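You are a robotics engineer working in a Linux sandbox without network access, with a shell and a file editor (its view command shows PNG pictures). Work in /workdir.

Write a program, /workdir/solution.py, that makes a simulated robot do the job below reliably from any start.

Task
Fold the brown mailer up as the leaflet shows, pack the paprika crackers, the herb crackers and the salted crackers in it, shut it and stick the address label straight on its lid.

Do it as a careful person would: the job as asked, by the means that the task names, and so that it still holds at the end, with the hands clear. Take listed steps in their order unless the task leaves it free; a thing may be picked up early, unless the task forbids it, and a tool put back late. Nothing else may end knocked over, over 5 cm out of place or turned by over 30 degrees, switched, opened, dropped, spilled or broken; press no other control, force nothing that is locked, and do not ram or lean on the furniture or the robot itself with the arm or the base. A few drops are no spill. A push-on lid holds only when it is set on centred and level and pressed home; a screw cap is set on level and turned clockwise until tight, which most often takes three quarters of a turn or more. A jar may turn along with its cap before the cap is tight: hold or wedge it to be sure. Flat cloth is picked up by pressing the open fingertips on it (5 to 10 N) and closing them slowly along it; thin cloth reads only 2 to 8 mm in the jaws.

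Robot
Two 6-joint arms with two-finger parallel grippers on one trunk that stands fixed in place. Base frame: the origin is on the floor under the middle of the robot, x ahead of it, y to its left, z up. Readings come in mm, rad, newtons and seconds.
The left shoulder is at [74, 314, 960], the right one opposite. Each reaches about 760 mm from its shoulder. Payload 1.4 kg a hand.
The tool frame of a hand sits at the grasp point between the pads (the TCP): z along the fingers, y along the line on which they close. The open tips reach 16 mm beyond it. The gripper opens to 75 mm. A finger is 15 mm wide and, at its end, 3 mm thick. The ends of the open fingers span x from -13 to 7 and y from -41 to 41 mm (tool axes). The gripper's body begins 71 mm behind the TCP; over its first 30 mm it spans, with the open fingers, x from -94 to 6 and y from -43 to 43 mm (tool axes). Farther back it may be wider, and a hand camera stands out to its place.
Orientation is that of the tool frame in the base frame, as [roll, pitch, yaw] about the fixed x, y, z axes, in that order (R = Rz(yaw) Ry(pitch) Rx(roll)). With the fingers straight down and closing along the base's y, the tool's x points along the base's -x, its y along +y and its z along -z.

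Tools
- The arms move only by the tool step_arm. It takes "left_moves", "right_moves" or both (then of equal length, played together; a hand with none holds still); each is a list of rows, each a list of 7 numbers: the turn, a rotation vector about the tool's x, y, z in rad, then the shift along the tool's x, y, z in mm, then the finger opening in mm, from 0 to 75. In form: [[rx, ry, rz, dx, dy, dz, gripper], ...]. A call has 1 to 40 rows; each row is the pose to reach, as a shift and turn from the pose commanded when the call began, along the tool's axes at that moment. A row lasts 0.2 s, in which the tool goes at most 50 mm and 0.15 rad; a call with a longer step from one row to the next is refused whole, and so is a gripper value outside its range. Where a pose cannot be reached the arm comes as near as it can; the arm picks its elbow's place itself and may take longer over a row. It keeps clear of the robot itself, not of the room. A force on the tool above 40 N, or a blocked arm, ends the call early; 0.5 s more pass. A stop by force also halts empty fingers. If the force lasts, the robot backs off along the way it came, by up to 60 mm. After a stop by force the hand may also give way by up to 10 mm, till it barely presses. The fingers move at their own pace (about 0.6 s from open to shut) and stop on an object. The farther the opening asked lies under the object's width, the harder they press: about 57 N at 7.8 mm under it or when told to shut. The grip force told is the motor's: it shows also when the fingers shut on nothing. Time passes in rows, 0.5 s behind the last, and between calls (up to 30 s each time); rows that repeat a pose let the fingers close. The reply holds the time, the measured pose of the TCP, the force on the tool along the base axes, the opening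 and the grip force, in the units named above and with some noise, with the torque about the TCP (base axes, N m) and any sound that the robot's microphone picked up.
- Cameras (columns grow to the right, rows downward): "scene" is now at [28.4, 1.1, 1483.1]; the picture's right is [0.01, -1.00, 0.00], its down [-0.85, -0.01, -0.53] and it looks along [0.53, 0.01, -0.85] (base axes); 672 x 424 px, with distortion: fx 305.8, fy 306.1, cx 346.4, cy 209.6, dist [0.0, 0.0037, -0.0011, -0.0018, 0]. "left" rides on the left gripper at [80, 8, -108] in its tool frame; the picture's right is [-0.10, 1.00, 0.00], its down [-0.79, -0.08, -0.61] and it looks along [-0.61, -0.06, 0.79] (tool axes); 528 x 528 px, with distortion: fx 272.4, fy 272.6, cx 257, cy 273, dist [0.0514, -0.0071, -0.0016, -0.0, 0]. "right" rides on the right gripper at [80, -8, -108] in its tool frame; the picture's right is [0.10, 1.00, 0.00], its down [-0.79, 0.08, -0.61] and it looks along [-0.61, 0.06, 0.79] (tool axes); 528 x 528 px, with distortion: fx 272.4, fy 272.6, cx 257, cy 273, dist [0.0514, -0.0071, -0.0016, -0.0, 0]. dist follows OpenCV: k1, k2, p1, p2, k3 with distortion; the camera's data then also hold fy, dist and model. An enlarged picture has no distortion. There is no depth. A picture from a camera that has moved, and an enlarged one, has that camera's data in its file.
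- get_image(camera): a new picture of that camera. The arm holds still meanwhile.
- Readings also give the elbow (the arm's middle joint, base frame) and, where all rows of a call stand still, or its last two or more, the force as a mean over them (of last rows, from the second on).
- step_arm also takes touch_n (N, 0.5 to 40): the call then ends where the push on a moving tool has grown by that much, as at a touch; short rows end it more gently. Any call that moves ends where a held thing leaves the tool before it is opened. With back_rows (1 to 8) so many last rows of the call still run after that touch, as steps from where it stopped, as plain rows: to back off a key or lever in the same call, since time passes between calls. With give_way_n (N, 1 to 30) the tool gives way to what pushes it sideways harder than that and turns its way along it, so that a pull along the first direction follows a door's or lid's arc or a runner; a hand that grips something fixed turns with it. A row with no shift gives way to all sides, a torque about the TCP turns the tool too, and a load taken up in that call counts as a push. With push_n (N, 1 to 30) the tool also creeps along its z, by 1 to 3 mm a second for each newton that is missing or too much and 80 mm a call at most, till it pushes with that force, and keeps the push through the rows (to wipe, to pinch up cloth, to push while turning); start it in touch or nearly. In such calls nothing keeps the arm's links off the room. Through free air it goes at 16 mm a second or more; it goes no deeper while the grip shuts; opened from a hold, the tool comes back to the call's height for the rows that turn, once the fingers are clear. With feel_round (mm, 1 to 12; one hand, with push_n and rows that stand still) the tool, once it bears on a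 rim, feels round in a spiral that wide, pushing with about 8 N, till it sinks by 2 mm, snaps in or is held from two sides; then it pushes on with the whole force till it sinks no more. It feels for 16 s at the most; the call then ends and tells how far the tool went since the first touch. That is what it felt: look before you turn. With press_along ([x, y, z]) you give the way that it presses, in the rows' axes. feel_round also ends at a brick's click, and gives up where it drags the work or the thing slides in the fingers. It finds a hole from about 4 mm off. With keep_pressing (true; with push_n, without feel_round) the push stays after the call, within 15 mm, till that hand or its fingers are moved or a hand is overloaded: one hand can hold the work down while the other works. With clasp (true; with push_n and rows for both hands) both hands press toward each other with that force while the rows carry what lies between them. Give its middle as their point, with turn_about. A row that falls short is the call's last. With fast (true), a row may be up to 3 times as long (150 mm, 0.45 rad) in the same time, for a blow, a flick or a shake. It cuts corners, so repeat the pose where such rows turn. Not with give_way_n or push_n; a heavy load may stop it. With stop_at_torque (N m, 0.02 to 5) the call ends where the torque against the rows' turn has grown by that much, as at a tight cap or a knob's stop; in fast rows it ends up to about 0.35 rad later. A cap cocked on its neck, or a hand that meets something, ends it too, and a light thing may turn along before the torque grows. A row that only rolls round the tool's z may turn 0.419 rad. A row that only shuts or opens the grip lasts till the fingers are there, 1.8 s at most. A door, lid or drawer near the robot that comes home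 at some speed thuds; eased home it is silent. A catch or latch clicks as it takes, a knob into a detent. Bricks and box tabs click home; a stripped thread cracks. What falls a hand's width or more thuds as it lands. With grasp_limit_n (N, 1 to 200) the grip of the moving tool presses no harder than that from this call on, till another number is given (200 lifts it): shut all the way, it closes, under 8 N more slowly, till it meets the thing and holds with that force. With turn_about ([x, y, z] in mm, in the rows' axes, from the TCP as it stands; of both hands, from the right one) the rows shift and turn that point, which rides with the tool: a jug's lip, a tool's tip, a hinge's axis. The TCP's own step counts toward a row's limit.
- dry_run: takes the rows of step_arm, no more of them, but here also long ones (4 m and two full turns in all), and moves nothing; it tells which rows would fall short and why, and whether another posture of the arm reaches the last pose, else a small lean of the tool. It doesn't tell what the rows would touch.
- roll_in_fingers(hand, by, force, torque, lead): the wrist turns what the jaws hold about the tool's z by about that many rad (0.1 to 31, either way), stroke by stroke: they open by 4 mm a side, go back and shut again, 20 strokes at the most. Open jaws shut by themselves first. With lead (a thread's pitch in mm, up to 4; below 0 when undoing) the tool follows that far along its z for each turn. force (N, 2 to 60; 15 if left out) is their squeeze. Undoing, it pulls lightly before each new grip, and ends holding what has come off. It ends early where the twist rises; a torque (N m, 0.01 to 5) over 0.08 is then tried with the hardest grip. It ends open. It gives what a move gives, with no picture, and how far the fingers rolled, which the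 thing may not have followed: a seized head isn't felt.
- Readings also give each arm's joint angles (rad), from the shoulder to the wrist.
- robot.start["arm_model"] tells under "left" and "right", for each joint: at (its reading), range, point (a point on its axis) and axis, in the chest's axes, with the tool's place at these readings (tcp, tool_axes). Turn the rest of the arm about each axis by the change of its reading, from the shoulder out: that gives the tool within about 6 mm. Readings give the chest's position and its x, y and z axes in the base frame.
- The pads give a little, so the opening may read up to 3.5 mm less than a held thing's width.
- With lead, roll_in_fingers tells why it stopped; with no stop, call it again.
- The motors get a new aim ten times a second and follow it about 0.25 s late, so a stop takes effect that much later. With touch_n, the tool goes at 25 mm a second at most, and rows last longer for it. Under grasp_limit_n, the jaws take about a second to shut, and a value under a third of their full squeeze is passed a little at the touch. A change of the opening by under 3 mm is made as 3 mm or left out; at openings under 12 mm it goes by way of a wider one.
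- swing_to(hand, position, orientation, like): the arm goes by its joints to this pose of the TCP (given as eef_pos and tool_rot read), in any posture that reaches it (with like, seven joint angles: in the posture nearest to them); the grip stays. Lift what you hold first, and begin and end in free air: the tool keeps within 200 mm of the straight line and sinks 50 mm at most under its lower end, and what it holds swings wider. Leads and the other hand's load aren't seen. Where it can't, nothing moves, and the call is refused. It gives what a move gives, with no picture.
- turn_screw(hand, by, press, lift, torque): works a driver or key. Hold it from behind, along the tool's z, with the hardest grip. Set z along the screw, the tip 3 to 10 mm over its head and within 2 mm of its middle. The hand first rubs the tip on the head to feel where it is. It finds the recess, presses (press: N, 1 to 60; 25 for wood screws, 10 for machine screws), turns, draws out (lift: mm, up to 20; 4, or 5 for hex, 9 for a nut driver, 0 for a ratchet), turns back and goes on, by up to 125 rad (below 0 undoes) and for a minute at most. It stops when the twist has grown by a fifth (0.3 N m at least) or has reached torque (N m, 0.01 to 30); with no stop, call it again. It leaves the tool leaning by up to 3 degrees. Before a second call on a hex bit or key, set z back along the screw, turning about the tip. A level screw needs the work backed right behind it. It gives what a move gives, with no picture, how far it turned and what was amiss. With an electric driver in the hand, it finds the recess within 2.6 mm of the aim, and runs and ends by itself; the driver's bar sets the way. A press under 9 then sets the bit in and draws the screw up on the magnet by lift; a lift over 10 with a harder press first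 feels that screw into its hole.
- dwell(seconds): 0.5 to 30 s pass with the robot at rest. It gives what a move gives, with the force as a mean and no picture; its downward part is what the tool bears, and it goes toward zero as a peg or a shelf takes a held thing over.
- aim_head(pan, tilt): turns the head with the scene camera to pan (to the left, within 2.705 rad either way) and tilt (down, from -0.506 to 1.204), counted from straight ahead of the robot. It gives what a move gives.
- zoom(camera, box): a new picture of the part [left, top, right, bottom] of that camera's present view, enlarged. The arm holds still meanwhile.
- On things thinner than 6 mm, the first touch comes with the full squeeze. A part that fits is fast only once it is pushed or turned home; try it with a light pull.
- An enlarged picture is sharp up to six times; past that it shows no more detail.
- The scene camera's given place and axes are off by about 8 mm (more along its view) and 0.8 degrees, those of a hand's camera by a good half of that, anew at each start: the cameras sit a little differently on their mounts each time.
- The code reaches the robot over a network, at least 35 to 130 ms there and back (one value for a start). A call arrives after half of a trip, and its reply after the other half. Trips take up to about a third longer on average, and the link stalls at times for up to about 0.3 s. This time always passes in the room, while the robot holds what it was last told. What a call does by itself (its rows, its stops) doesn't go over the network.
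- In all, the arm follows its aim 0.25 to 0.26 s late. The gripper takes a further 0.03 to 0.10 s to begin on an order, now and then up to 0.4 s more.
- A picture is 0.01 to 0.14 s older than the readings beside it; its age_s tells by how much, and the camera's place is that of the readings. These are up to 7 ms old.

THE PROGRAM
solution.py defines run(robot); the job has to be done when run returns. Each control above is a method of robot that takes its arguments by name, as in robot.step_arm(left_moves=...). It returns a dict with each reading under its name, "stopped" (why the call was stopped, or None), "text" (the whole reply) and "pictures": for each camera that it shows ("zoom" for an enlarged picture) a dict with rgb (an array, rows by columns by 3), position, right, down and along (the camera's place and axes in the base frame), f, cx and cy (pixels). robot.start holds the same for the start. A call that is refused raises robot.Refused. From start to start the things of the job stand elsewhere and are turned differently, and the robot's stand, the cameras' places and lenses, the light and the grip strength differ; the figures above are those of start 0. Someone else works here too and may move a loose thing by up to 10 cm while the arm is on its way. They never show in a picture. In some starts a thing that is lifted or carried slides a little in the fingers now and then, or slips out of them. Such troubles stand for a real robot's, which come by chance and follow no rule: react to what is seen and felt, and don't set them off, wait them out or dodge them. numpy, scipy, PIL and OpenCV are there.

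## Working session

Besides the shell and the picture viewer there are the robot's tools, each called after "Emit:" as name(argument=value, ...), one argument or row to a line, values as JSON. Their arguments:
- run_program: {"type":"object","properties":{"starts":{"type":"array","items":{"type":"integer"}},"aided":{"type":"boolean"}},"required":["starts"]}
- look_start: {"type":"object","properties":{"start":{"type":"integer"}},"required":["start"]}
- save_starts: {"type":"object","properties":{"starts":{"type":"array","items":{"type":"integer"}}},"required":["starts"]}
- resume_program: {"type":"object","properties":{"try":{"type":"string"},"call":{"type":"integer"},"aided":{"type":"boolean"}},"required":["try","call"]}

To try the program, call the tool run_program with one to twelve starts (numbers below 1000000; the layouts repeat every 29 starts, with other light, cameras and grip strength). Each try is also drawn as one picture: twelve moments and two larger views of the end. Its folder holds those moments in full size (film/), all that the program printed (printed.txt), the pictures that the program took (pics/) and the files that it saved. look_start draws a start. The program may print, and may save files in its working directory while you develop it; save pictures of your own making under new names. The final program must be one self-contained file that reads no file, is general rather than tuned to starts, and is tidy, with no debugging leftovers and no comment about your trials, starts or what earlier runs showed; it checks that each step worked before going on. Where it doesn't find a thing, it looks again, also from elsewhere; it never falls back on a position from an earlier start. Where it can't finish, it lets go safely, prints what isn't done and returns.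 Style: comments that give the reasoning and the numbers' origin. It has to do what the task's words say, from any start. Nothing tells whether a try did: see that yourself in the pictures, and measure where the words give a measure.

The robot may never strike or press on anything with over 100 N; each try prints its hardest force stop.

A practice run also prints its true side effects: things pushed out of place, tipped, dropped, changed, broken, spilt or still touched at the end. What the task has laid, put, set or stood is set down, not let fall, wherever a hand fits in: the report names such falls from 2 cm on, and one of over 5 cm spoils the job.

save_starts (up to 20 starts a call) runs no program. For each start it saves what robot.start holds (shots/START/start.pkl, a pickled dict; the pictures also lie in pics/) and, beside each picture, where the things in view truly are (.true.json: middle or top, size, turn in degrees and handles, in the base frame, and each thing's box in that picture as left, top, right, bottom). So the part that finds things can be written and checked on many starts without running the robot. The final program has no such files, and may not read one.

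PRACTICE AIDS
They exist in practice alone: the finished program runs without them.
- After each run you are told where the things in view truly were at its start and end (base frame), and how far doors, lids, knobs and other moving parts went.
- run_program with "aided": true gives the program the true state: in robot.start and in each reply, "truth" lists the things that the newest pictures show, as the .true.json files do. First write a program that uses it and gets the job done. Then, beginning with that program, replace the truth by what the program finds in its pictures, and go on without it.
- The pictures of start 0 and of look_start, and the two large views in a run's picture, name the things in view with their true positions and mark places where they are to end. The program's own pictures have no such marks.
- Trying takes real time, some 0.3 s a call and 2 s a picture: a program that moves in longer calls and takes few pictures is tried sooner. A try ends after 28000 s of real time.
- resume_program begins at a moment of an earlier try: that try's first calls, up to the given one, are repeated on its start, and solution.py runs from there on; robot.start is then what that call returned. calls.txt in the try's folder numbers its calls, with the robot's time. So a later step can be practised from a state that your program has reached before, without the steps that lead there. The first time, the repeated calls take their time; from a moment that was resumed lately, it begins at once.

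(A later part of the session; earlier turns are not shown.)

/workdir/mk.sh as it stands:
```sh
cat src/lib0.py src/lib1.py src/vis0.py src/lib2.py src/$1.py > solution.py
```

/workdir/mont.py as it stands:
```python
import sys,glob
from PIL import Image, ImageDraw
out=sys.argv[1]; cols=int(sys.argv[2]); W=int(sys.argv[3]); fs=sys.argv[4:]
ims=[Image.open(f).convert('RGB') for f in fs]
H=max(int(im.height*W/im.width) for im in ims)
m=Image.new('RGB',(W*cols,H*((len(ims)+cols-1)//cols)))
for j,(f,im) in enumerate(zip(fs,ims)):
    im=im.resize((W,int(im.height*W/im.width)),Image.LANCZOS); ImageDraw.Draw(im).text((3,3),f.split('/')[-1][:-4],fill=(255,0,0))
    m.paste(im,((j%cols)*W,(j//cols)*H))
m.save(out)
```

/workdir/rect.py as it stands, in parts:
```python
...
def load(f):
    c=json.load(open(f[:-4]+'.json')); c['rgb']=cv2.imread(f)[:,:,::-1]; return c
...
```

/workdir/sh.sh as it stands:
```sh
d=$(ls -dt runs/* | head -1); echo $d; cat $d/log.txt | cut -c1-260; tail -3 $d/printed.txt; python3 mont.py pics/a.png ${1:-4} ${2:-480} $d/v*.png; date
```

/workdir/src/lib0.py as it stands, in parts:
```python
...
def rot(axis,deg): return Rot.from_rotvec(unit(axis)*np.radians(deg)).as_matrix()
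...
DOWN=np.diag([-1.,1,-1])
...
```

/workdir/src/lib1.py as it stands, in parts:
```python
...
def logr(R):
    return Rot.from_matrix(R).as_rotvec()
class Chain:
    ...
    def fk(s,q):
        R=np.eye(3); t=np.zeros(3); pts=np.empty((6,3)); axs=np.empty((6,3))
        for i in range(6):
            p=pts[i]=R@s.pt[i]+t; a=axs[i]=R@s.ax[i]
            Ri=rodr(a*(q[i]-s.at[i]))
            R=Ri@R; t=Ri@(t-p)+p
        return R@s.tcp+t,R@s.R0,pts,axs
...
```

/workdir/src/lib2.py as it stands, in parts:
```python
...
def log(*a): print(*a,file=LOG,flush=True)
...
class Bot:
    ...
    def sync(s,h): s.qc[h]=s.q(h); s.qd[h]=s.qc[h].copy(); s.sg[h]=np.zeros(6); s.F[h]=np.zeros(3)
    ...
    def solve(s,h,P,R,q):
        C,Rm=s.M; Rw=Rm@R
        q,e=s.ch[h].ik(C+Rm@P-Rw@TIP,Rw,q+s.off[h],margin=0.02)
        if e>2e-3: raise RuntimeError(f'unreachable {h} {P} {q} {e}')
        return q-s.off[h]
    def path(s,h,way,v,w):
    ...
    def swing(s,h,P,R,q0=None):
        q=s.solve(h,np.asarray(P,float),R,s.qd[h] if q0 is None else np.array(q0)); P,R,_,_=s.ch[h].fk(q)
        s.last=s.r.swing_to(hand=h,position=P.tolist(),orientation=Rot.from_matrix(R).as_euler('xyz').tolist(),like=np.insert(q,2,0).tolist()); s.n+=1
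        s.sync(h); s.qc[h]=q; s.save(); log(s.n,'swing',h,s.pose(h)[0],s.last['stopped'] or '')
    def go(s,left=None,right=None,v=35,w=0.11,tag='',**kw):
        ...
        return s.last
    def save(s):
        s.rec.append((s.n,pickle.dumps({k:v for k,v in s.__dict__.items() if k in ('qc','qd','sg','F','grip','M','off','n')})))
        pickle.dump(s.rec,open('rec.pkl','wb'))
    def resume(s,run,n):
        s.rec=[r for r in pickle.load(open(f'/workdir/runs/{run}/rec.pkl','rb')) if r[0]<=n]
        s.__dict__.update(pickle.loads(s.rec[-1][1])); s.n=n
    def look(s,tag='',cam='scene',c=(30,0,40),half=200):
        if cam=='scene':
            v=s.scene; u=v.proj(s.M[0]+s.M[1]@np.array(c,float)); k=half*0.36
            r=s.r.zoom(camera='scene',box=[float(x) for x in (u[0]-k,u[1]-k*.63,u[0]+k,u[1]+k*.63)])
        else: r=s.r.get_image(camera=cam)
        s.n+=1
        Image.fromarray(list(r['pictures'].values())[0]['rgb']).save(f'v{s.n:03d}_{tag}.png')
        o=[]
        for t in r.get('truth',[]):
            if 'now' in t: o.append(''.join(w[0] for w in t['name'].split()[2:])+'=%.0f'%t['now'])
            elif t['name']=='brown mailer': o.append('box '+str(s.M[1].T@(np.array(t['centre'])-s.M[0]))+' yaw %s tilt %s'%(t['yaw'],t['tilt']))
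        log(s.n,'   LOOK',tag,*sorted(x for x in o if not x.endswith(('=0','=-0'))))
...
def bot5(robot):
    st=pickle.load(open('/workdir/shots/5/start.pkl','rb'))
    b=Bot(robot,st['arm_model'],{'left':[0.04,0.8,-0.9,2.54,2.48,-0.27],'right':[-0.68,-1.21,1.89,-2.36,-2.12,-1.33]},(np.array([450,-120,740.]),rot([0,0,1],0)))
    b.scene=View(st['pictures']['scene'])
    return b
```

View /workdir/pics/a.png

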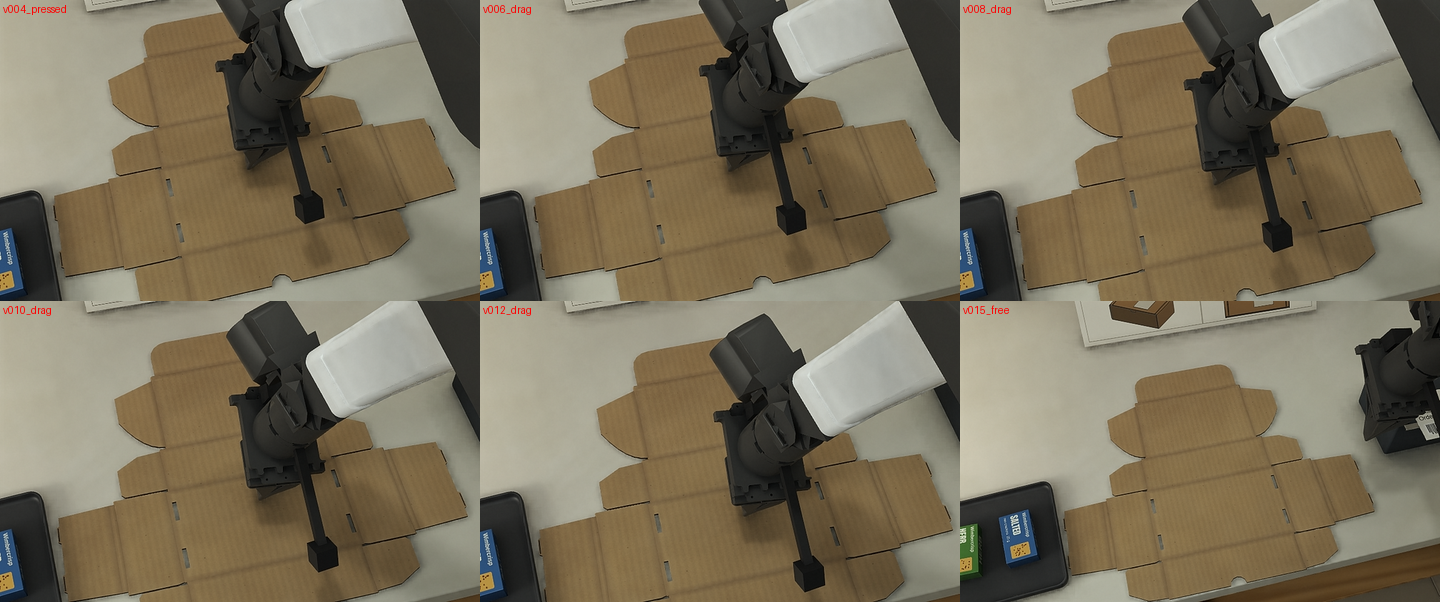

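```bash
cd /workdir; python3 - <<'EOF'
s=open('src/lib2.py').read()
s=s.replace("""    def look(s,""","""    def rebase(s):
        t=[t for t in s.r.get_image(camera='scene')['truth'] if t['name']=='brown mailer']; s.n+=1
        if t: s.M=(np.array([*t[0]['centre'][:2],740.]),rot([0,0,1],t[0]['yaw']+90)); log(s.n,'rebase',s.M[0],t[0]['yaw']+90)
        else: log('rebase failed')
        s.save()
    def look(s,""")
open('src/lib2.py','w').write(s)
EOF
cat > src/e6.py <<'EOF'
def run(robot):
    b=bot5(robot); b.resume('016_start5',15); b.rebase()
    RL=rot([1,0,0],-12)@rot([0,1,0],-18)@DOWN
    RR=rot([1,0,0],12)@rot([0,1,0],-18)@DOWN
    # push on the far edge of the tuck flap
    R=rot([0,1,0],-25)@DOWN
    H=np.array([292,0,2.])
    b.go(right=[([150,-100,100],R,0),(H+[0,0,50],R,0),(H+[0,0,10],R,0)])
    b.go(right=[(H,R,0),(H,R,0,[0,0,-2]),(H+[-55,0,0],R,0,[0,0,-2])],v=6)
    b.go(right=[(H+[-45,0,20],R,0),([100,-200,130],RR,0)])
    b.look('free',half=400)
    b.rebase()
    H=np.array([20,72,3.])
    b.swing('left',H+[0,0,90],RL)
    b.go(left=[(H+[0,0,12],RL,0)])
    b.go(left=[(H,RL,0),(H,RL,0,[0,0,-10])],v=6)
    R=rot([1,0,0],10)@rot([0,1,0],-45)@rot([0,0,1],90)@DOWN
    Y=-60
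    b.swing('right',[-140,Y,60],R)
    b.go(right=[([-135,Y,-12],R,0),([-106,Y,-12],R,0)],v=10)
    b.look('under',cam='right')
    for a in (10,20,40,60):
        c,s=np.cos(np.radians(a)),np.sin(np.radians(a))
        b.go(right=[(np.array([-56.5-50*c+3*s,Y,50*s-8*c]),R,0)],v=6)
        b.look('up%d'%a,cam='right')
EOF
bash mk.sh e6
```

```text
(no output)
```

Emit:
resume_program(
  try="016_start5",
  call=15,
  aided=true,
)

```text
start 5: the program crashed; ended at 15 s after 1 calls; force stops 0; side effects: none; picture: runs/017_start5/film.png
truly, at the start (base frame, mm): brown mailer middle [450.0, -120.0, 741.0], turned -90.0 degrees; paprika crackers middle [415.0, 313.0, 753.0], turned -174.0 degrees; brown mailer inside top [454.0, -120.0, 743.0], turned -90.0 degrees; herb crackers middle [419.0, 238.0, 753.0], turned 179.0 degrees; salted crackers middle [422.0, 163.0, 753.0], turned -175.0 degrees; address label middle [442.0, -450.0, 815.0], turned -90.0 degrees; brown mailer right front ear middle [366.0, -240.0, 741.0], turned to -0.0 degrees (shut 90.0, open 0.0); brown mailer front wall middle [365.0, -120.0, 741.0], turned to 0.0 degrees (shut 90.0, open 0.0); brown mailer right outer wall middle [450.0, -248.0, 741.0], turned to -0.0 degrees (shut 90.0, open 0.0); brown mailer right wall top middle [450.0, -280.0, 741.0], turned to 0.0 degrees (shut 90.0, open 0.0); brown mailer right inner wall middle [450.0, -312.0, 741.0], turned to 0.0 degrees (shut 90.0, open 0.0); brown mailer left front ear middle [366.0, 0.0, 741.0], turned to -0.0 degrees (shut 90.0, open 0.0); brown mailer right back ear middle [534.0, -240.0, 741.0], turned to 0.0 degrees (shut 90.0, open 0.0); brown mailer back wall middle [536.0, -120.0, 741.0],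 turned to -0.0 degrees (shut 90.0, open 0.0); brown mailer left outer wall middle [450.0, 8.0, 741.0], turned to -0.0 degrees (shut 90.0, open 0.0); brown mailer left wall top middle [450.0, 40.0, 741.0], turned to 0.0 degrees (shut 90.0, open 0.0)
truly, at the end (base frame, mm): brown mailer middle [401.0, -120.0, 742.0], turned -91.0 degrees; paprika crackers middle [415.0, 313.0, 753.0], turned -174.0 degrees; brown mailer inside top [405.0, -120.0, 743.0], turned -91.0 degrees; herb crackers middle [419.0, 238.0, 753.0], turned 179.0 degrees; salted crackers middle [422.0, 163.0, 753.0], turned -175.0 degrees; address label middle [442.0, -450.0, 815.0], turned -90.0 degrees; brown mailer right inner wall middle [397.0, -311.0, 742.0], turned to -0.0 degrees (shut 90.0, open 0.0); brown mailer right wall top middle [398.0, -279.0, 742.0], turned to -0.0 degrees (shut 90.0, open 0.0); brown mailer right outer wall middle [398.0, -247.0, 742.0], turned to 0.0 degrees (shut 90.0, open 0.0); brown mailer right back ear middle [483.0, -241.0, 742.0], turned to 0.0 degrees (shut 90.0, open 0.0); label feeder middle [485.0, -450.0, 777.0], turned -90.0 degrees; brown mailer right front ear middle [314.0, -238.0, 742.0], turned to 0.0 degrees (shut 90.0, open 0.0); brown mailer right lid wing middle [569.0, -231.0, 742.0], turned to 0.0 degrees (shut 90.0, open 0.0); brown mailer back wall middle [486.0, -121.0, 742.0], turned to -0.0 degrees (shut 90.0, open 0.0); brown mailer front wall middle [315.0, -118.0, 742.0], turned to 0.0 degrees (shut 90.0, open 0.0); brown mailer lid middle [570.0, -123.0, 742.0], turned to -0.0 degrees (shut 90.0, open 0.0)
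truly, parts that move: brown mailer right front ear turns from 90 (shut) to 0 (open) degrees: -0 at the start, -0 to -0 on the way, 0 at the end; brown mailer front wall turns from 90 (shut) to 0 (open) degrees: 0 at the start, 0 to 0 on the way, 0 at the end; brown mailer right outer wall turns from 90 (shut) to 0 (open) degrees: -0 at the start, -0 to -0 on the way, 0 at the end; brown mailer right wall top turns from 90 (shut) to 0 (open) degrees: 0 at the start, 0 to 0 on the way, -0 at the end; brown mailer right inner wall turns from 90 (shut) to 0 (open) degrees: 0 at the start, 0 to 0 on the way, -0 at the end; brown mailer left front ear turns from 90 (shut) to 0 (open) degrees: -0 at the start, -0 to -0 on the way, -0 at the end; brown mailer right back ear turns from 90 (shut) to 0 (open) degrees: 0 at the start, 0 to 0 on the way, 0 at the end; brown mailer back wall turns from 90 (shut) to 0 (open) degrees: -0 at the start, -0 to -0 on the way, -0 at the end
Traceback (most recent call last):
  File "solution.py", line 224, in run
    b.go(right=[([150,-100,100],R,0),(H+[0,0,50],R,0),(H+[0,0,10],R,0)])
    ~~~~^^^^^^^^^^^^^^^^^^^^^^^^^^^^^^^^^^^^^^^^^^^^^^^^^^^^^^^^^^^^^^^^
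  File "solution.py", line 161, in go
    ps={h:s.path(h,wy,v,w) for h,wy in (('left',left),('right',right)) if wy}
          ~~~~~~^^^^^^^^^^
  File "solution.py", line 146, in path
    q1=s.solve(h,P+(P1-P)*k/n,R@rodr(rv*k/n),q)
  File "solution.py", line 134, in solve
    if e>2e-3: raise RuntimeError(f'unreachable {h} {P} {q} {e}')
               ^^^^^^^^^^^^^^^^^^^^^^^^^^^^^^^^^^^^^^^^^^^^^^^^^^
RuntimeError: unreachable right [244.7 -33.3  68. ] [0.3 1.4 0.2 1.1 1.7 0.2] 0.061489013526525076
```

```bash
cd /workdir; bash sh.sh 3 480
```

```text
runs/017_start5
16 rebase [ 401. -120.  740.] -1.0
    if e>2e-3: raise RuntimeError(f'unreachable {h} {P} {q} {e}')
               ^^^^^^^^^^^^^^^^^^^^^^^^^^^^^^^^^^^^^^^^^^^^^^^^^^
RuntimeError: unreachable right [244.7 -33.3  68. ] [0.3 1.4 0.2 1.1 1.7 0.2] 0.061489013526525076
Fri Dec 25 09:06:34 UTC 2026Traceback (most recent call last):
  File "/workdir/mont.py", line 4, in <module>
    ims=[Image.open(f).convert('RGB') for f in fs]
         ~~~~~~~~~~^^^
    fp = builtins.open(filename, "rb")
FileNotFoundError: [Errno 2] No such file or directory: 'runs/017_start5/v*.png'
```

View /workdir/pics/a.png

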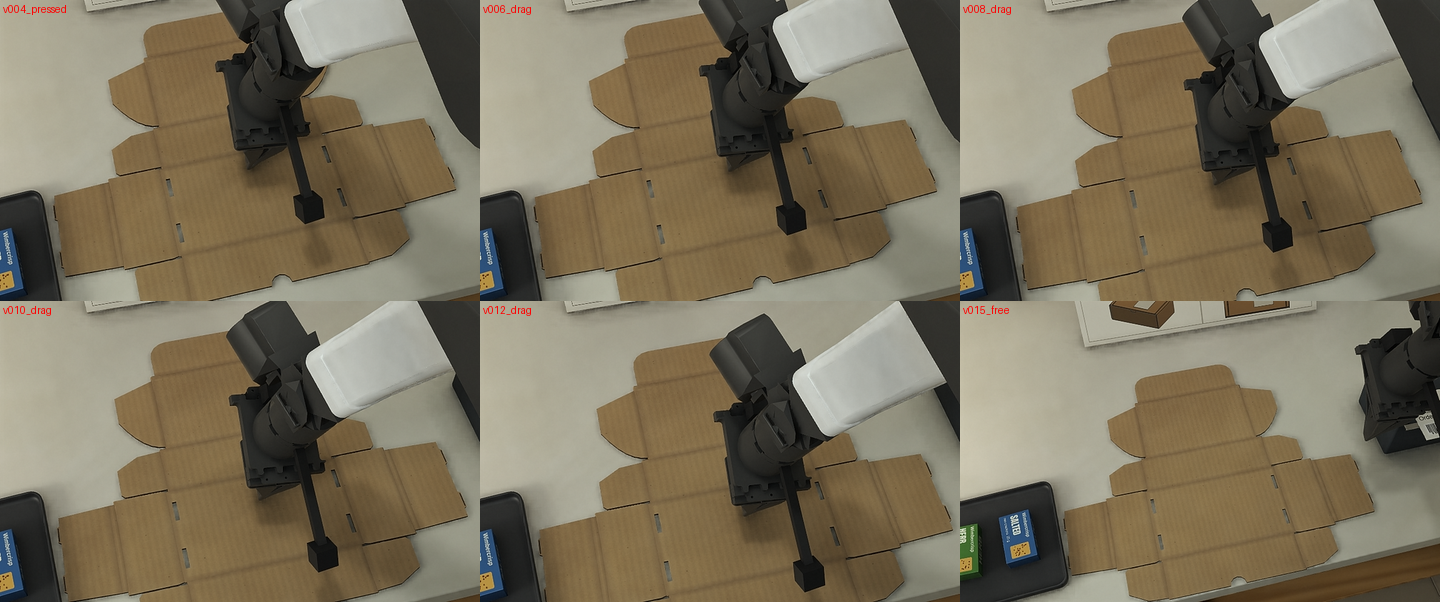

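```bash
cd /workdir; cat > fake.py <<'EOF'
import sys,os,pickle,numpy as np,runpy
os.makedirs('/tmp/fk',exist_ok=True); os.chdir('/tmp/fk')
g=runpy.run_path('/workdir/solution.py'); G=g['run'].__globals__
class Fake:
    Refused=Exception
    def __init__(s): s.start=pickle.load(open('/workdir/shots/%s/start.pkl'%(sys.argv[1] if len(sys.argv)>1 else 5),'rb'))
    def __getattr__(s,k): return lambda **kw: dict(s.start,text='',stopped=None,truth=[])
B=G['Bot']; q0=B.q
B.q=lambda s,h: s.qd[h] if h in s.qd else q0(s,h)
def swing(s,h,P,R,q0=None):
    s.qd[h]=s.solve(h,np.asarray(P,float),R,s.qd[h] if q0 is None else np.array(q0)); s.sync(h); s.n+=1
B.swing=swing; B.look=lambda s,*a,**k: None
def rebase(s,c=None):
    if c is not None: s.M=(np.array([c[0],c[1],740.]),G['rot']([0,0,1],c[2]))
B.rebase=rebase
g['run'](Fake()); print('plan ok')
EOF
sed -i 's/def rebase(s):/def rebase(s,c=None):/' src/lib2.py
cat > mk.sh <<'EOF'
cat src/lib0.py src/lib1.py src/vis0.py src/lib2.py src/$1.py > solution.py
python3 fake.py $2 2>&1 | tail -4 | cut -c1-200
EOF
sed -i 's/R=rot(\[0,1,0\],-25)@DOWN/R=rot([0,1,0],-45)@DOWN/; s/15); b.rebase()/15); b.rebase((401,-120,-1))/; s/^    b.rebase()/    b.rebase((362,-120,-1))/' src/e6.py; bash mk.sh e6
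```

```text
plan ok
```

Emit:
resume_program(
  try="016_start5",
  call=15,
  aided=true,
)

```text
start 5: the program crashed; ended at 29 s after 10 calls; force stops 0; side effects: mailer is still touched; picture: runs/018_start5/film.png
truly, at the start (base frame, mm): brown mailer middle [450.0, -120.0, 741.0], turned -90.0 degrees; paprika crackers middle [415.0, 313.0, 753.0], turned -174.0 degrees; brown mailer inside top [454.0, -120.0, 743.0], turned -90.0 degrees; herb crackers middle [419.0, 238.0, 753.0], turned 179.0 degrees; salted crackers middle [422.0, 163.0, 753.0], turned -175.0 degrees; address label middle [442.0, -450.0, 815.0], turned -90.0 degrees; brown mailer right front ear middle [366.0, -240.0, 741.0], turned to -0.0 degrees (shut 90.0, open 0.0); brown mailer front wall middle [365.0, -120.0, 741.0], turned to 0.0 degrees (shut 90.0, open 0.0); brown mailer right outer wall middle [450.0, -248.0, 741.0], turned to -0.0 degrees (shut 90.0, open 0.0); brown mailer right wall top middle [450.0, -280.0, 741.0], turned to 0.0 degrees (shut 90.0, open 0.0); brown mailer right inner wall middle [450.0, -312.0, 741.0], turned to 0.0 degrees (shut 90.0, open 0.0); brown mailer left front ear middle [366.0, 0.0, 741.0], turned to -0.0 degrees (shut 90.0, open 0.0); brown mailer right back ear middle [534.0, -240.0, 741.0], turned to 0.0 degrees (shut 90.0, open 0.0); brown mailer back wall middle [536.0, -120.0, 741.0], turned to -0.0 degrees (shut 90.0, open 0.0); brown mailer left outer wall middle [450.0, 8.0, 741.0], turned to -0.0 degrees (shut 90.0, open 0.0); brown mailer left wall top middle [450.0, 40.0, 741.0], turned to 0.0 degrees (shut 90.0, open 0.0)
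truly, at the end (base frame, mm): brown mailer middle [359.0, -118.0, 741.0], turned -91.0 degrees; paprika crackers middle [415.0, 313.0, 753.0], turned -175.0 degrees; brown mailer inside top [363.0, -119.0, 743.0], turned -91.0 degrees; herb crackers middle [419.0, 238.0, 753.0], turned 178.0 degrees; salted crackers middle [422.0, 163.0, 753.0], turned -176.0 degrees; address label middle [442.0, -450.0, 815.0], turned -90.0 degrees; brown mailer left outer wall middle [362.0, 9.0, 741.0], turned to 0.0 degrees (shut 90.0, open 0.0); brown mailer left back ear middle [446.0, 0.0, 742.0], turned to 0.0 degrees (shut 90.0, open 0.0); brown mailer left wall top middle [363.0, 41.0, 742.0], turned to 0.0 degrees (shut 90.0, open 0.0); brown mailer back wall middle [445.0, -120.0, 742.0], turned to 0.0 degrees (shut 90.0, open 0.0); brown mailer left front ear middle [278.0, 3.0, 742.0], turned to 0.0 degrees (shut 90.0, open 0.0); brown mailer left inner wall middle [363.0, 73.0, 742.0], turned to 0.0 degrees (shut 90.0, open 0.0); brown mailer front wall middle [274.0, -117.0, 742.0], turned to 0.0 degrees (shut 90.0, open 0.0); brown mailer left lid wing middle [532.0, -14.0, 742.0], turned to 0.0 degrees (shut 90.0, open 0.0); label feeder middle [485.0, -450.0, 777.0], turned -90.0 degrees; brown mailer lid middle [529.0, -122.0, 742.0], turned to 0.1 degrees (shut 90.0, open 0.0)
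truly, parts that move: brown mailer right front ear turns from 90 (shut) to 0 (open) degrees: -0 at the start, -0 to -0 on the way, 0 at the end; brown mailer front wall turns from 90 (shut) to 0 (open) degrees: 0 at the start, 0 to 0 on the way, 0 at the end; brown mailer right outer wall turns from 90 (shut) to 0 (open) degrees: -0 at the start, -0 to -0 on the way, 0 at the end; brown mailer right wall top turns from 90 (shut) to 0 (open) degrees: 0 at the start, 0 to 0 on the way, 0 at the end; brown mailer right inner wall turns from 90 (shut) to 0 (open) degrees: 0 at the start, 0 to 0 on the way, 0 at the end; brown mailer left front ear turns from 90 (shut) to 0 (open) degrees: -0 at the start, -0 to -0 on the way, 0 at the end; brown mailer right back ear turns from 90 (shut) to 0 (open) degrees: 0 at the start, 0 to 0 on the way, 0 at the end; brown mailer back wall turns from 90 (shut) to 0 (open) degrees: -0 at the start, -0 to -0 on the way, 0 at the end
Traceback (most recent call last):
  File "solution.py", line 235, in run
    b.swing('right',[-140,Y,60],R)
    ~~~~~~~^^^^^^^^^^^^^^^^^^^^^^^
  File "solution.py", line 158, in swing
    s.last=s.r.swing_to(hand=h,position=P.tolist(),orientation=Rot.from_matrix(R).as_euler('xyz').tolist(),like=np.insert(q,2,0).tolist()); s.n+=1
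           ~~~~~~~~~~~~^^^^^^^^^^^^^^^^^^^^^^^^^^^^^^^^^^^^^^^^^^^^^^^^^^^^^^^^^^^^^^^^^^^^^^^^^^^^^^^^^^^^^^^^^^^^^^^^^^^^^^^^^^^^^^^^^^^
Refused: it found no way there; nothing moved
```

```bash
cd /workdir; bash sh.sh 3 480
```

```text
runs/018_start5
16 rebase [ 401. -120.  740.] -1.0
17  t=18.7 r at [290.4  -0.   10.5] err [-1.6 -0.  -1.5] F [-0.9 -0.3  0.2] g 0.0
18  t=21.9 r at [245.   -0.1   8.9] err [ 8.  -0.1  6.9] F [2.7 0.1 2.2] g 0.0
19  t=24.3 r at [  98.3 -201.   128. ] err [-1.7 -1.  -2. ] F [ 1.3  0.1 -0.5] g 0.0
20    LOOK free box [-42.    1.3   2. ] yaw -91.0 tilt 0
21 rebase [ 359. -118.  740.] -1.0
22 swing left [19.2 70.7 98.1] 
23  t=27.6 l at [20.  72.6 14.4] err [-0.   0.6 -0.6] F [-1.  -0.3  1.9] g 0.0
24  t=28.9 l at [17.4 75.1  1.3] err [-2.6  3.1 -1.7] F [-0.5 -0.  11.2] g 0.0
Refused: it found no way there; nothing moved
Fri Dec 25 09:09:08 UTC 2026
```

View /workdir/pics/a.png

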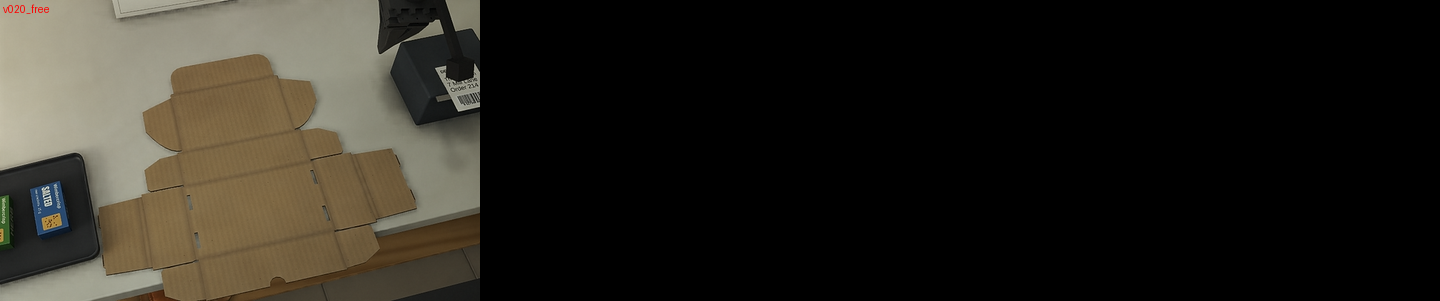

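```bash
cd /workdir; cat > src/e6.py <<'EOF'
def run(robot):
    b=bot5(robot); b.resume('018_start5',24)
    RR=rot([1,0,0],12)@rot([0,1,0],-18)@DOWN
    R=rot([1,0,0],10)@rot([0,1,0],-25)@rot([0,0,1],90)@DOWN
    Y=-70
    b.go(right=[([-60,-200,100],R,0),([-130,Y,50],R,0)])
    b.go(right=[([-130,Y,-20],R,0),([-106,Y,-20],R,0)],v=10)
    b.look('under',cam='right')
    for a in (10,20,40,60,80):
        c,s=np.cos(np.radians(a)),np.sin(np.radians(a))
        b.go(right=[(np.array([-56.5-57*c+8,Y,57*s-20]),R,0)],v=6)
        b.look('up%d'%a,cam='right')
    b.go(right=[([-130,Y,40],R,0)],v=10)
    b.look('free',cam='right')
    b.r.dwell(seconds=5); b.n+=1
    b.look('free',c=(-50,0,0))
EOF
bash mk.sh e6
```

```text
plan ok
```

Emit:
resume_program(
  try="018_start5",
  call=24,
  aided=true,
)

```text
start 5: the program ran to its end; ended at 52 s after 17 calls; force stops 0; side effects: mailer is still touched; picture: runs/019_start5/film.png
truly, at the start (base frame, mm): brown mailer middle [450.0, -120.0, 741.0], turned -90.0 degrees; paprika crackers middle [415.0, 313.0, 753.0], turned -174.0 degrees; brown mailer inside top [454.0, -120.0, 743.0], turned -90.0 degrees; herb crackers middle [419.0, 238.0, 753.0], turned 179.0 degrees; salted crackers middle [422.0, 163.0, 753.0], turned -175.0 degrees; address label middle [442.0, -450.0, 815.0], turned -90.0 degrees; brown mailer right front ear middle [366.0, -240.0, 741.0], turned to -0.0 degrees (shut 90.0, open 0.0); brown mailer front wall middle [365.0, -120.0, 741.0], turned to 0.0 degrees (shut 90.0, open 0.0); brown mailer right outer wall middle [450.0, -248.0, 741.0], turned to -0.0 degrees (shut 90.0, open 0.0); brown mailer right wall top middle [450.0, -280.0, 741.0], turned to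 0.0 degrees (shut 90.0, open 0.0); brown mailer right inner wall middle [450.0, -312.0, 741.0], turned to 0.0 degrees (shut 90.0, open 0.0); brown mailer left front ear middle [366.0, 0.0, 741.0], turned to -0.0 degrees (shut 90.0, open 0.0); brown mailer right back ear middle [534.0, -240.0, 741.0], turned to 0.0 degrees (shut 90.0, open 0.0); brown mailer back wall middle [536.0, -120.0, 741.0], turned to -0.0 degrees (shut 90.0, open 0.0); brown mailer left outer wall middle [450.0, 8.0, 741.0], turned to -0.0 degrees (shut 90.0, open 0.0); brown mailer left wall top middle [450.0, 40.0, 741.0], turned to 0.0 degrees (shut 90.0, open 0.0)
truly, at the end (base frame, mm): brown mailer middle [359.0, -118.0, 741.0], turned -91.0 degrees; paprika crackers middle [415.0, 313.0, 753.0], turned -175.0 degrees; brown mailer inside top [363.0, -119.0, 743.0], turned -91.0 degrees; herb crackers middle [419.0, 238.0, 753.0], turned 178.0 degrees; salted crackers middle [422.0, 163.0, 753.0], turned -176.0 degrees; address label middle [442.0, -450.0, 815.0], turned -90.0 degrees; brown mailer left outer wall middle [362.0, 9.0, 741.0], turned to 0.0 degrees (shut 90.0, open 0.0); brown mailer left back ear middle [446.0, 0.0, 741.0], turned to 0.0 degrees (shut 90.0, open 0.0); brown mailer left wall top middle [363.0, 41.0, 742.0], turned to 0.0 degrees (shut 90.0, open 0.0); brown mailer right front ear middle [273.0, -236.0, 742.0], turned to 0.0 degrees (shut 90.0, open 0.0); brown mailer front wall middle [274.0, -117.0, 742.0], turned to 0.0 degrees (shut 90.0, open 0.0); brown mailer back wall middle [445.0, -120.0, 741.0], turned to 0.0 degrees (shut 90.0, open 0.0); brown mailer left front ear middle [278.0, 3.0, 742.0], turned to 0.0 degrees (shut 90.0, open 0.0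); brown mailer left inner wall middle [363.0, 73.0, 742.0], turned to 0.0 degrees (shut 90.0, open 0.0); brown mailer right outer wall middle [357.0, -246.0, 742.0], turned to 0.0 degrees (shut 90.0, open 0.0); brown mailer left lid wing middle [532.0, -14.0, 742.0], turned to 0.0 degrees (shut 90.0, open 0.0)
truly, parts that move: brown mailer right front ear turns from 90 (shut) to 0 (open) degrees: -0 at the start, -0 to -0 on the way, 0 at the end; brown mailer front wall turns from 90 (shut) to 0 (open) degrees: 0 at the start, 0 to 0 on the way, 0 at the end; brown mailer right outer wall turns from 90 (shut) to 0 (open) degrees: -0 at the start, -0 to -0 on the way, 0 at the end; brown mailer right wall top turns from 90 (shut) to 0 (open) degrees: 0 at the start, 0 to 0 on the way, 0 at the end; brown mailer right inner wall turns from 90 (shut) to 0 (open) degrees: 0 at the start, 0 to 0 on the way, 0 at the end; brown mailer left front ear turns from 90 (shut) to 0 (open) degrees: -0 at the start, -0 to -0 on the way, 0 at the end; brown mailer right back ear turns from 90 (shut) to 0 (open) degrees: 0 at the start, 0 to 0 on the way, 0 at the end; brown mailer back wall turns from 90 (shut) to 0 (open) degrees: -0 at the start, -0 to -0 on the way, 0 at the end
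```

```bash
cd /workdir; bash sh.sh 4 400
```

```text
runs/019_start5
25  t=33.6 r at [-126.4  -84.5   50.2] err [  3.5 -14.5   0.2] F [-0.1 -1.9  0.3] g 0.0 right hand out of reach, approached as far as the arm can: row 20 (row 20: the arm would meet the robot's body; short by 13.0 mm and 0.0 rad)
26  t=34.5 r at [-126.4  -84.5   50.2] err [-20.4 -14.5  70.2] F [-0.3 -1.   0.7] g 0.0 right hand out of reach, approached as far as the arm can: row 1 (row 1: the arm would meet the robot's body; short by 12.0 mm and 0.017 rad)
27    LOOK under box [0. 0. 1.] yaw -91.0 tilt 0
28  t=35.8 r at [-126.   -83.9   49.7] err [-21.3 -13.9  59.8] F [ 0.6 -1.6  1.3] g 0.0 right hand out of reach, approached as far as the arm can: row 1 (row 1: the arm would meet the robot's body; short by 9.0 mm and 0.017 rad)
29    LOOK up10 box [0. 0. 1.] yaw -91.0 tilt 0
30  t=36.9 r at [-125.6  -83.3   49.7] err [-23.6 -13.3  50.2] F [-0.2 -1.4  0.2] g 0.0 right hand out of reach, approached as far as the arm can: row 1 (row 1: the arm would meet the robot's body; short by 9.0 mm and 0.017 rad)
31    LOOK up20 box [0. 0. 1.] yaw -91.0 tilt 0
32  t=39.7 r at [-93.  -68.5  16.6] err [-0.8  1.5 -0.1] F [-0.1 -0.3  0.7] g 0.0
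33    LOOK up40 box [0. 0. 1.] yaw -91.0 tilt 0
34  t=41.5 r at [-76.1 -66.7  32.1] err [0.9 3.3 2.7] F [-0.8 -1.1 -1.9] g 0.0
35    LOOK up60 box [0. 0. 1.] yaw -91.0 tilt 0
36  t=43.4 r at [-59.2 -67.7  36.5] err [-0.8  2.3  0.4] F [-0.2  0.7 -0.9] g 0.0
37    LOOK up80 box [0. 0. 1.] yaw -91.0 tilt 0
38  t=46.0 r at [-118.8  -66.6   41.3] err [11.2  3.4  1.3] F [ 0.4 -0.1 -0.4] g 0.0 right hand out of reach, approached as far as the arm can: row 8 (row 8: the arm would meet the robot's body; short by 11.0 mm and 0.0 rad)
39    LOOK free box [0. 0. 1.] yaw -91.0 tilt 0
41    LOOK free box [0. 0. 1.] yaw -91.0 tilt 0
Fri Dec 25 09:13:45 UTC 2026
```

View /workdir/pics/a.png

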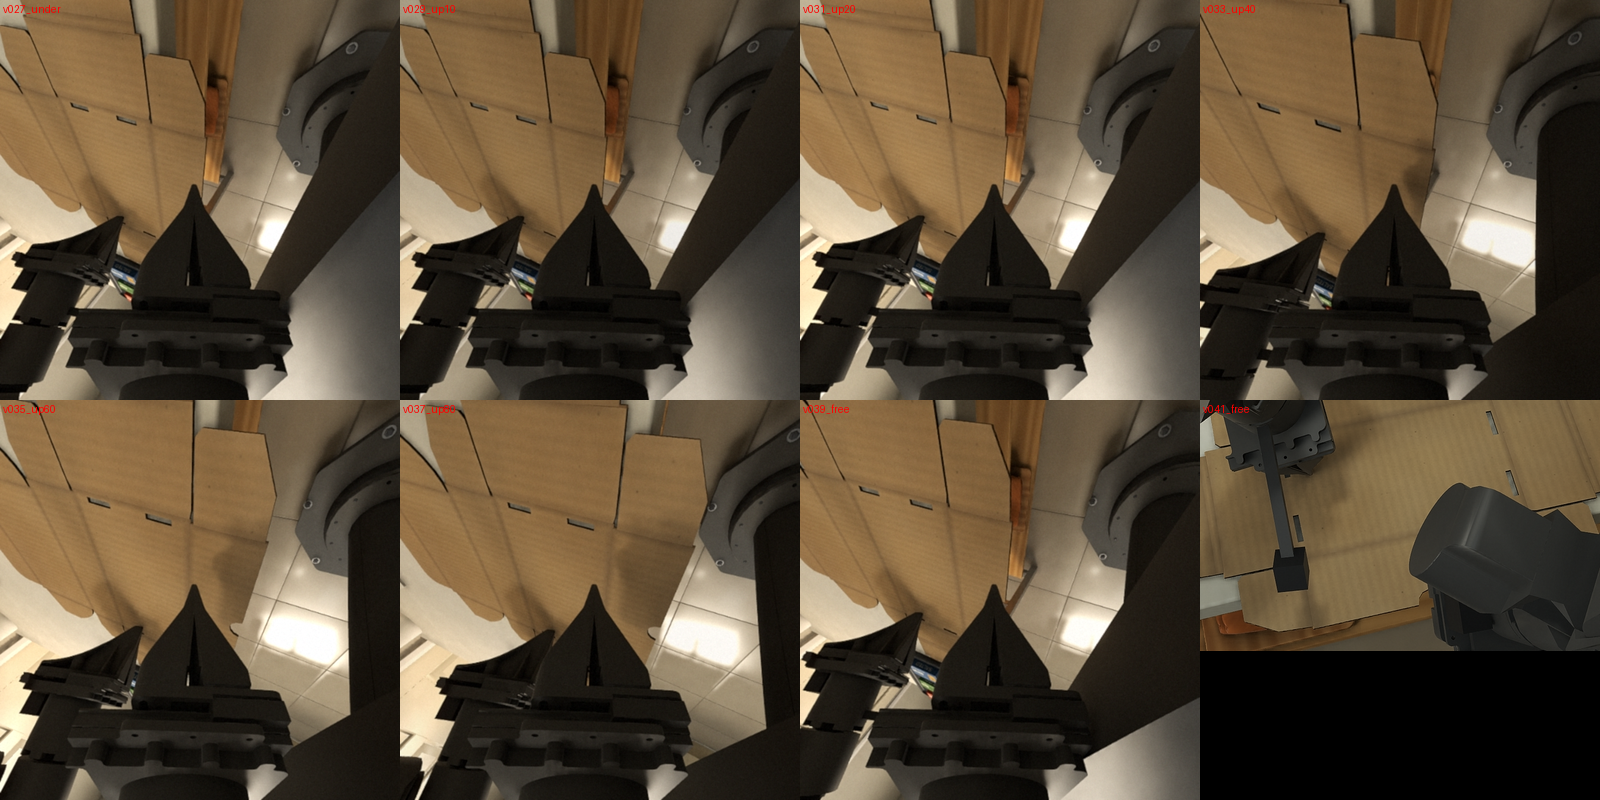

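```bash
cd /workdir; python3 - <<'EOF'
s=open('src/lib2.py').read()
s=s.replace("""    def save(s):""","""    def ok(s,h,way):
        try: p=s.path(h,way,70,0.25)
        except RuntimeError as e: return str(e)
        P,R,_,_=s.ch[h].fk(s.qc[h]); rows=[]
        for i in np.unique(np.linspace(0,len(p)-1,40).round().astype(int)):
            p1,r1,_,_=s.ch[h].fk(p[i][0]); rows.append([*map(float,logr(R.T@r1)),*map(float,R.T@(p1-P)),float(p[i][1])])
        t=s.r.dry_run(**{h+'_moves':rows})['text']; s.n+=1
        return '' if 'fall short' not in t else t[t.index('('):][:90]
    def save(s):""")
open('src/lib2.py','w').write(s)
EOF
cat > src/e6.py <<'EOF'
def run(robot):
    b=bot5(robot); b.resume('018_start5',24)
    Y=-80
    for side,tilt in ((35,25),(25,20),(35,15),(20,10),(30,5)):
        R=rot([1,0,0],side)@rot([0,1,0],-tilt)@rot([0,0,1],90)@DOWN
        way=[([-60,-200,100],R,0),([-125,Y,30],R,0),([-125,Y,-20],R,0),([-106,Y,-20],R,0)]
        e=b.ok('right',way); log(side,tilt,e)
        if not e: break
    b.go(right=way[:2])
    b.go(right=way[2:],v=10)
    b.look('under',cam='right')
    for a in (10,20,40,60,80):
        c,s=np.cos(np.radians(a)),np.sin(np.radians(a))
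        b.go(right=[(np.array([-56.5-57*c+8,Y,57*s-20]),R,0)],v=6)
        b.look('up%d'%a,cam='right')
    b.go(right=[([-120,Y,40],R,0)],v=10)
    b.look('free',cam='right')
    b.r.dwell(seconds=5); b.n+=1
    b.look('free',c=(-50,0,0))
EOF
bash mk.sh e6
```

```text
plan ok
```

Emit:
resume_program(
  try="018_start5",
  call=24,
  aided=true,
)

```text
start 5: the program ran to its end; ended at 53 s after 18 calls; force stops 0; side effects: mailer is still touched; picture: runs/020_start5/film.png
truly, at the start (base frame, mm): brown mailer middle [450.0, -120.0, 741.0], turned -90.0 degrees; paprika crackers middle [415.0, 313.0, 753.0], turned -174.0 degrees; brown mailer inside top [454.0, -120.0, 743.0], turned -90.0 degrees; herb crackers middle [419.0, 238.0, 753.0], turned 179.0 degrees; salted crackers middle [422.0, 163.0, 753.0], turned -175.0 degrees; address label middle [442.0, -450.0, 815.0], turned -90.0 degrees; brown mailer right front ear middle [366.0, -240.0, 741.0], turned to -0.0 degrees (shut 90.0, open 0.0); brown mailer front wall middle [365.0, -120.0, 741.0], turned to 0.0 degrees (shut 90.0, open 0.0); brown mailer right outer wall middle [450.0, -248.0, 741.0], turned to -0.0 degrees (shut 90.0, open 0.0); brown mailer right wall top middle [450.0, -280.0, 741.0], turned to 0.0 degrees (shut 90.0, open 0.0); brown mailer right inner wall middle [450.0, -312.0, 741.0], turned to 0.0 degrees (shut 90.0, open 0.0); brown mailer left front ear middle [366.0, 0.0, 741.0], turned to -0.0 degrees (shut 90.0, open 0.0); brown mailer right back ear middle [534.0, -240.0, 741.0], turned to 0.0 degrees (shut 90.0, open 0.0); brown mailer back wall middle [536.0, -120.0, 741.0], turned to -0.0 degrees (shut 90.0, open 0.0); brown mailer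 left outer wall middle [450.0, 8.0, 741.0], turned to -0.0 degrees (shut 90.0, open 0.0); brown mailer left wall top middle [450.0, 40.0, 741.0], turned to 0.0 degrees (shut 90.0, open 0.0)
truly, at the end (base frame, mm): brown mailer middle [363.0, -120.0, 741.0], turned -89.0 degrees; paprika crackers middle [415.0, 313.0, 753.0], turned -175.0 degrees; brown mailer inside top [367.0, -120.0, 743.0], turned -89.0 degrees; herb crackers middle [419.0, 238.0, 753.0], turned 178.0 degrees; salted crackers middle [422.0, 163.0, 753.0], turned -176.0 degrees; address label middle [442.0, -450.0, 815.0], turned -90.0 degrees; brown mailer left outer wall middle [361.0, 8.0, 742.0], turned to 0.0 degrees (shut 90.0, open 0.0); brown mailer left back ear middle [445.0, 1.0, 742.0], turned to 0.0 degrees (shut 90.0, open 0.0); brown mailer right front ear middle [280.0, -241.0, 742.0], turned to 0.0 degrees (shut 90.0, open 0.0); brown mailer left wall top middle [361.0, 40.0, 742.0], turned to 0.0 degrees (shut 90.0, open 0.0); brown mailer back wall middle [448.0, -118.0, 741.0], turned to 0.0 degrees (shut 90.0, open 0.0); brown mailer front wall middle [278.0, -121.0, 742.0], turned to 1.3 degrees (shut 90.0, open 0.0); brown mailer left front ear middle [277.0, -1.0, 742.0], turned to 0.0 degrees (shut 90.0, open 0.0); brown mailer left inner wall middle [360.0, 72.0, 742.0], turned to 0.0 degrees (shut 90.0, open 0.0); brown mailer right outer wall middle [364.0, -247.0, 741.0], turned to -0.0 degrees (shut 90.0, open 0.0); brown mailer left lid wing middle [532.0, -9.0, 742.0], turned to 0.0 degrees (shut 90.0, open 0.0)
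truly, parts that move: brown mailer right front ear turns from 90 (shut) to 0 (open) degrees: -0 at the start, -0 to -0 on the way, 0 at the end; brown mailer front wall turns from 90 (shut) to 0 (open) degrees: 0 at the start, -0.1 to 2.7 on the way, 1.3 at the end; brown mailer right outer wall turns from 90 (shut) to 0 (open) degrees: -0 at the start, -0 to -0 on the way, -0 at the end; brown mailer right wall top turns from 90 (shut) to 0 (open) degrees: 0 at the start, 0 to 0 on the way, 0 at the end; brown mailer right inner wall turns from 90 (shut) to 0 (open) degrees: 0 at the start, 0 to 0 on the way, 0 at the end; brown mailer left front ear turns from 90 (shut) to 0 (open) degrees: -0 at the start, -0 to -0 on the way, 0 at the end; brown mailer right back ear turns from 90 (shut) to 0 (open) degrees: 0 at the start, 0 to 0 on the way, 0 at the end; brown mailer back wall turns from 90 (shut) to 0 (open) degrees: -0 at the start, -0 to -0 on the way, 0 at the end
```

```bash
cd /workdir; bash sh.sh 4 400
```

```text
runs/020_start5
35 25 unreachable right [-103.3 -120.    53.3] [ 0.1 -0.5  3.   0.   1.1 -1.2] 0.09956246211229064
25 20 unreachable right [-125.  -80.   30.] [ 0.6 -0.3  3.  -0.2  1.4 -0.9] 0.023390064628491317
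35 15 unreachable right [-125.  -80.   30.] [ 0.3 -0.2  3.  -0.2  1.1 -1. ] 0.021687779788735408
20 10 
26  t=34.0 r at [-127.2  -82.2   26.8] err [-2.2 -2.2 -3.2] F [-0.1 -0.7  0.8] g 0.0
27  t=36.0 r at [-117.7  -82.2  -23.6] err [-11.7  -2.2  -3.6] F [-2.4 -0.4  1.7] g 0.0
28    LOOK under box [ 1. -1.  1.] yaw -91.0 tilt 0
29  t=37.4 r at [-115.   -82.2  -13.6] err [-10.3  -2.2  -3.5] F [-1.5 -1.  -2.1] g 0.0
30    LOOK up10 box [ 2. -1.  1.] yaw -90.0 tilt 0 fw=2
31  t=38.8 r at [-112.7  -83.2   -4.1] err [-10.6  -3.2  -3.6] F [-1.5  0.1 -1.7] g 0.0
32    LOOK up20 box [ 3.  -0.9  1. ] yaw -90.0 tilt 0 fw=3
33  t=40.5 r at [-91.6 -77.4  17.8] err [0.6 2.6 1.2] F [ 0.5  0.4 -1.2] g 0.0
34    LOOK up40 box [ 4.  -1.9  1. ] yaw -89.0 tilt 0 fw=1
35  t=42.3 r at [-75.8 -79.1  30.8] err [1.2 0.9 1.4] F [ 0.4 -0.5 -0.8] g 0.0
36    LOOK up60 box [ 4.  -1.9  1. ] yaw -89.0 tilt 0 fw=1
37  t=44.2 r at [-59.2 -79.5  35.7] err [-0.8  0.5 -0.5] F [-1.3  0.3 -0.2] g 0.0
38    LOOK up80 box [ 4.  -1.9  1. ] yaw -89.0 tilt 0 fw=1
39  t=46.6 r at [-118.5  -78.    42.2] err [1.5 2.  2.2] F [ 1.8  0.5 -1.7] g 0.0
40    LOOK free box [ 4.  -1.9  1. ] yaw -89.0 tilt 0 fw=1
42    LOOK free box [ 4.  -1.9  1. ] yaw -89.0 tilt 0 fw=1
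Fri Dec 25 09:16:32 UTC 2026
```

View /workdir/pics/a.png

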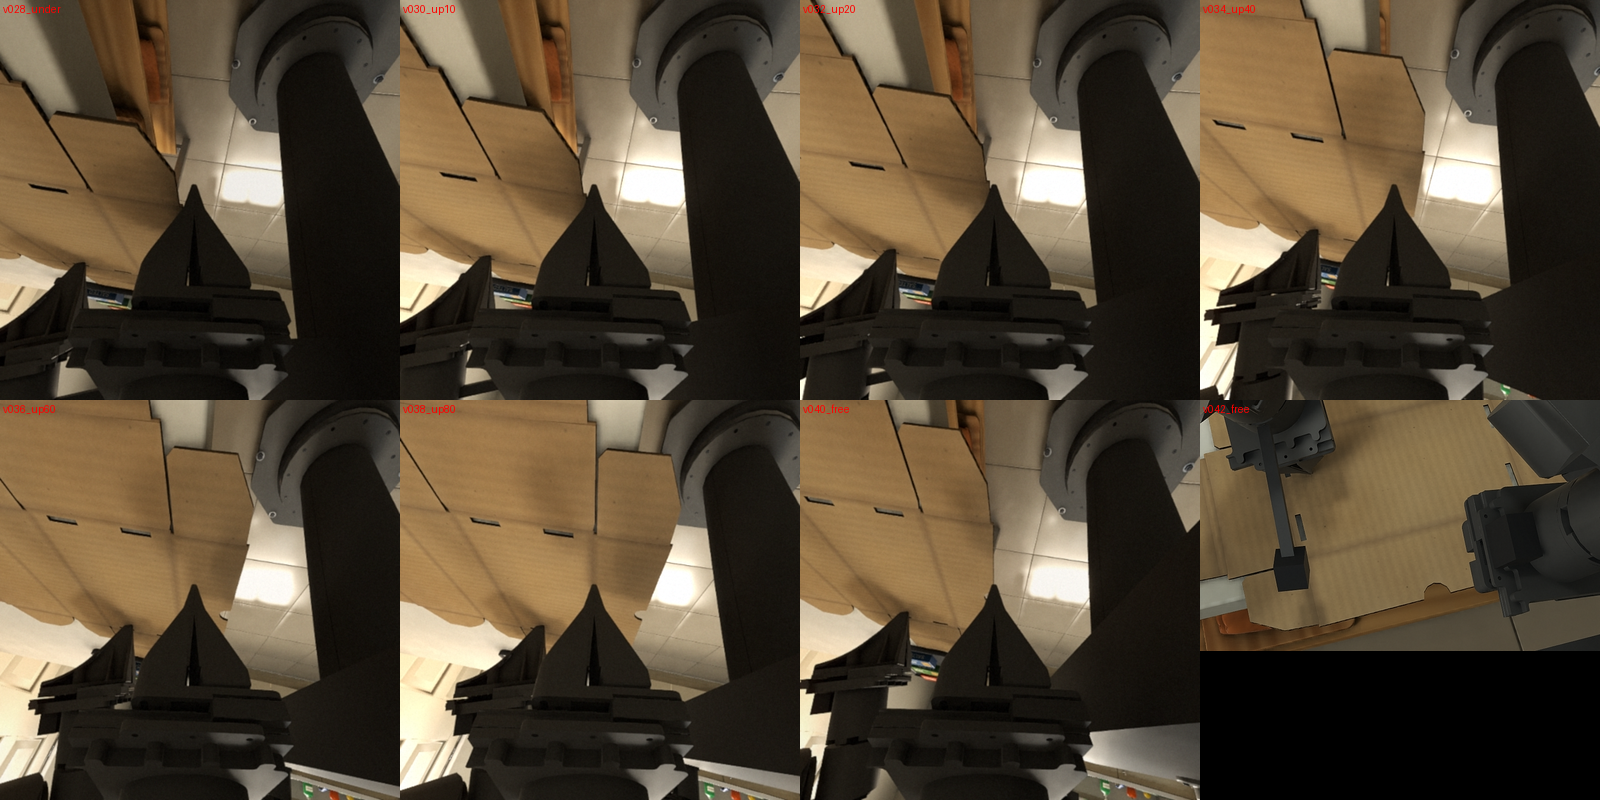

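```bash
cd /workdir; cat > src/e6.py <<'EOF'
def run(robot):
    b=bot5(robot); b.resume('020_start5',42); b.rebase((363,-120,1))
    tilt,g,f=12,30,3
    R=rot([1,0,0],tilt)@rot([0,1,0],-8)@DOWN
    o=R[:,1]*g/2+[0,0,1.4]
    X=0
    b.go(right=[([-60,-160,60],None,g),(np.array([X,-230,40])+o,R,g),(np.array([X,-230,8])+o,R,g)])
    b.go(right=[(np.array([X,-230,0])+o,R,g),(np.array([X,-230,0])+o,R,g,[0,0,-2]),(np.array([X,-219,0])+o,R,g,[0,0,-2]),(np.array([X,-219,0])+o,R,g,[0,f,-2])],v=4)
    b.look('push',cam='right')
    for a in (4,8,14,25,35,45,60):
        c,s=np.cos(np.radians(a)),np.sin(np.radians(a))
        R=rot([1,0,0],tilt+min(a,25))@rot([0,1,0],-8)@DOWN; o=R[:,1]*g/2
        b.go(right=[(np.array([X,-98.2-121.4*c,121.4*s])+o,R,g,[0,f*c*c,0])],v=2+a/5)
        b.look('up%d'%a,cam='right')
    b.go(right=[([X,-210,120],R,g)],v=10)
    b.look('free',cam='right')
    b.r.dwell(seconds=5); b.n+=1
    b.look('free',c=(0,-120,0))
EOF
bash mk.sh e6
```

```text
plan ok
```

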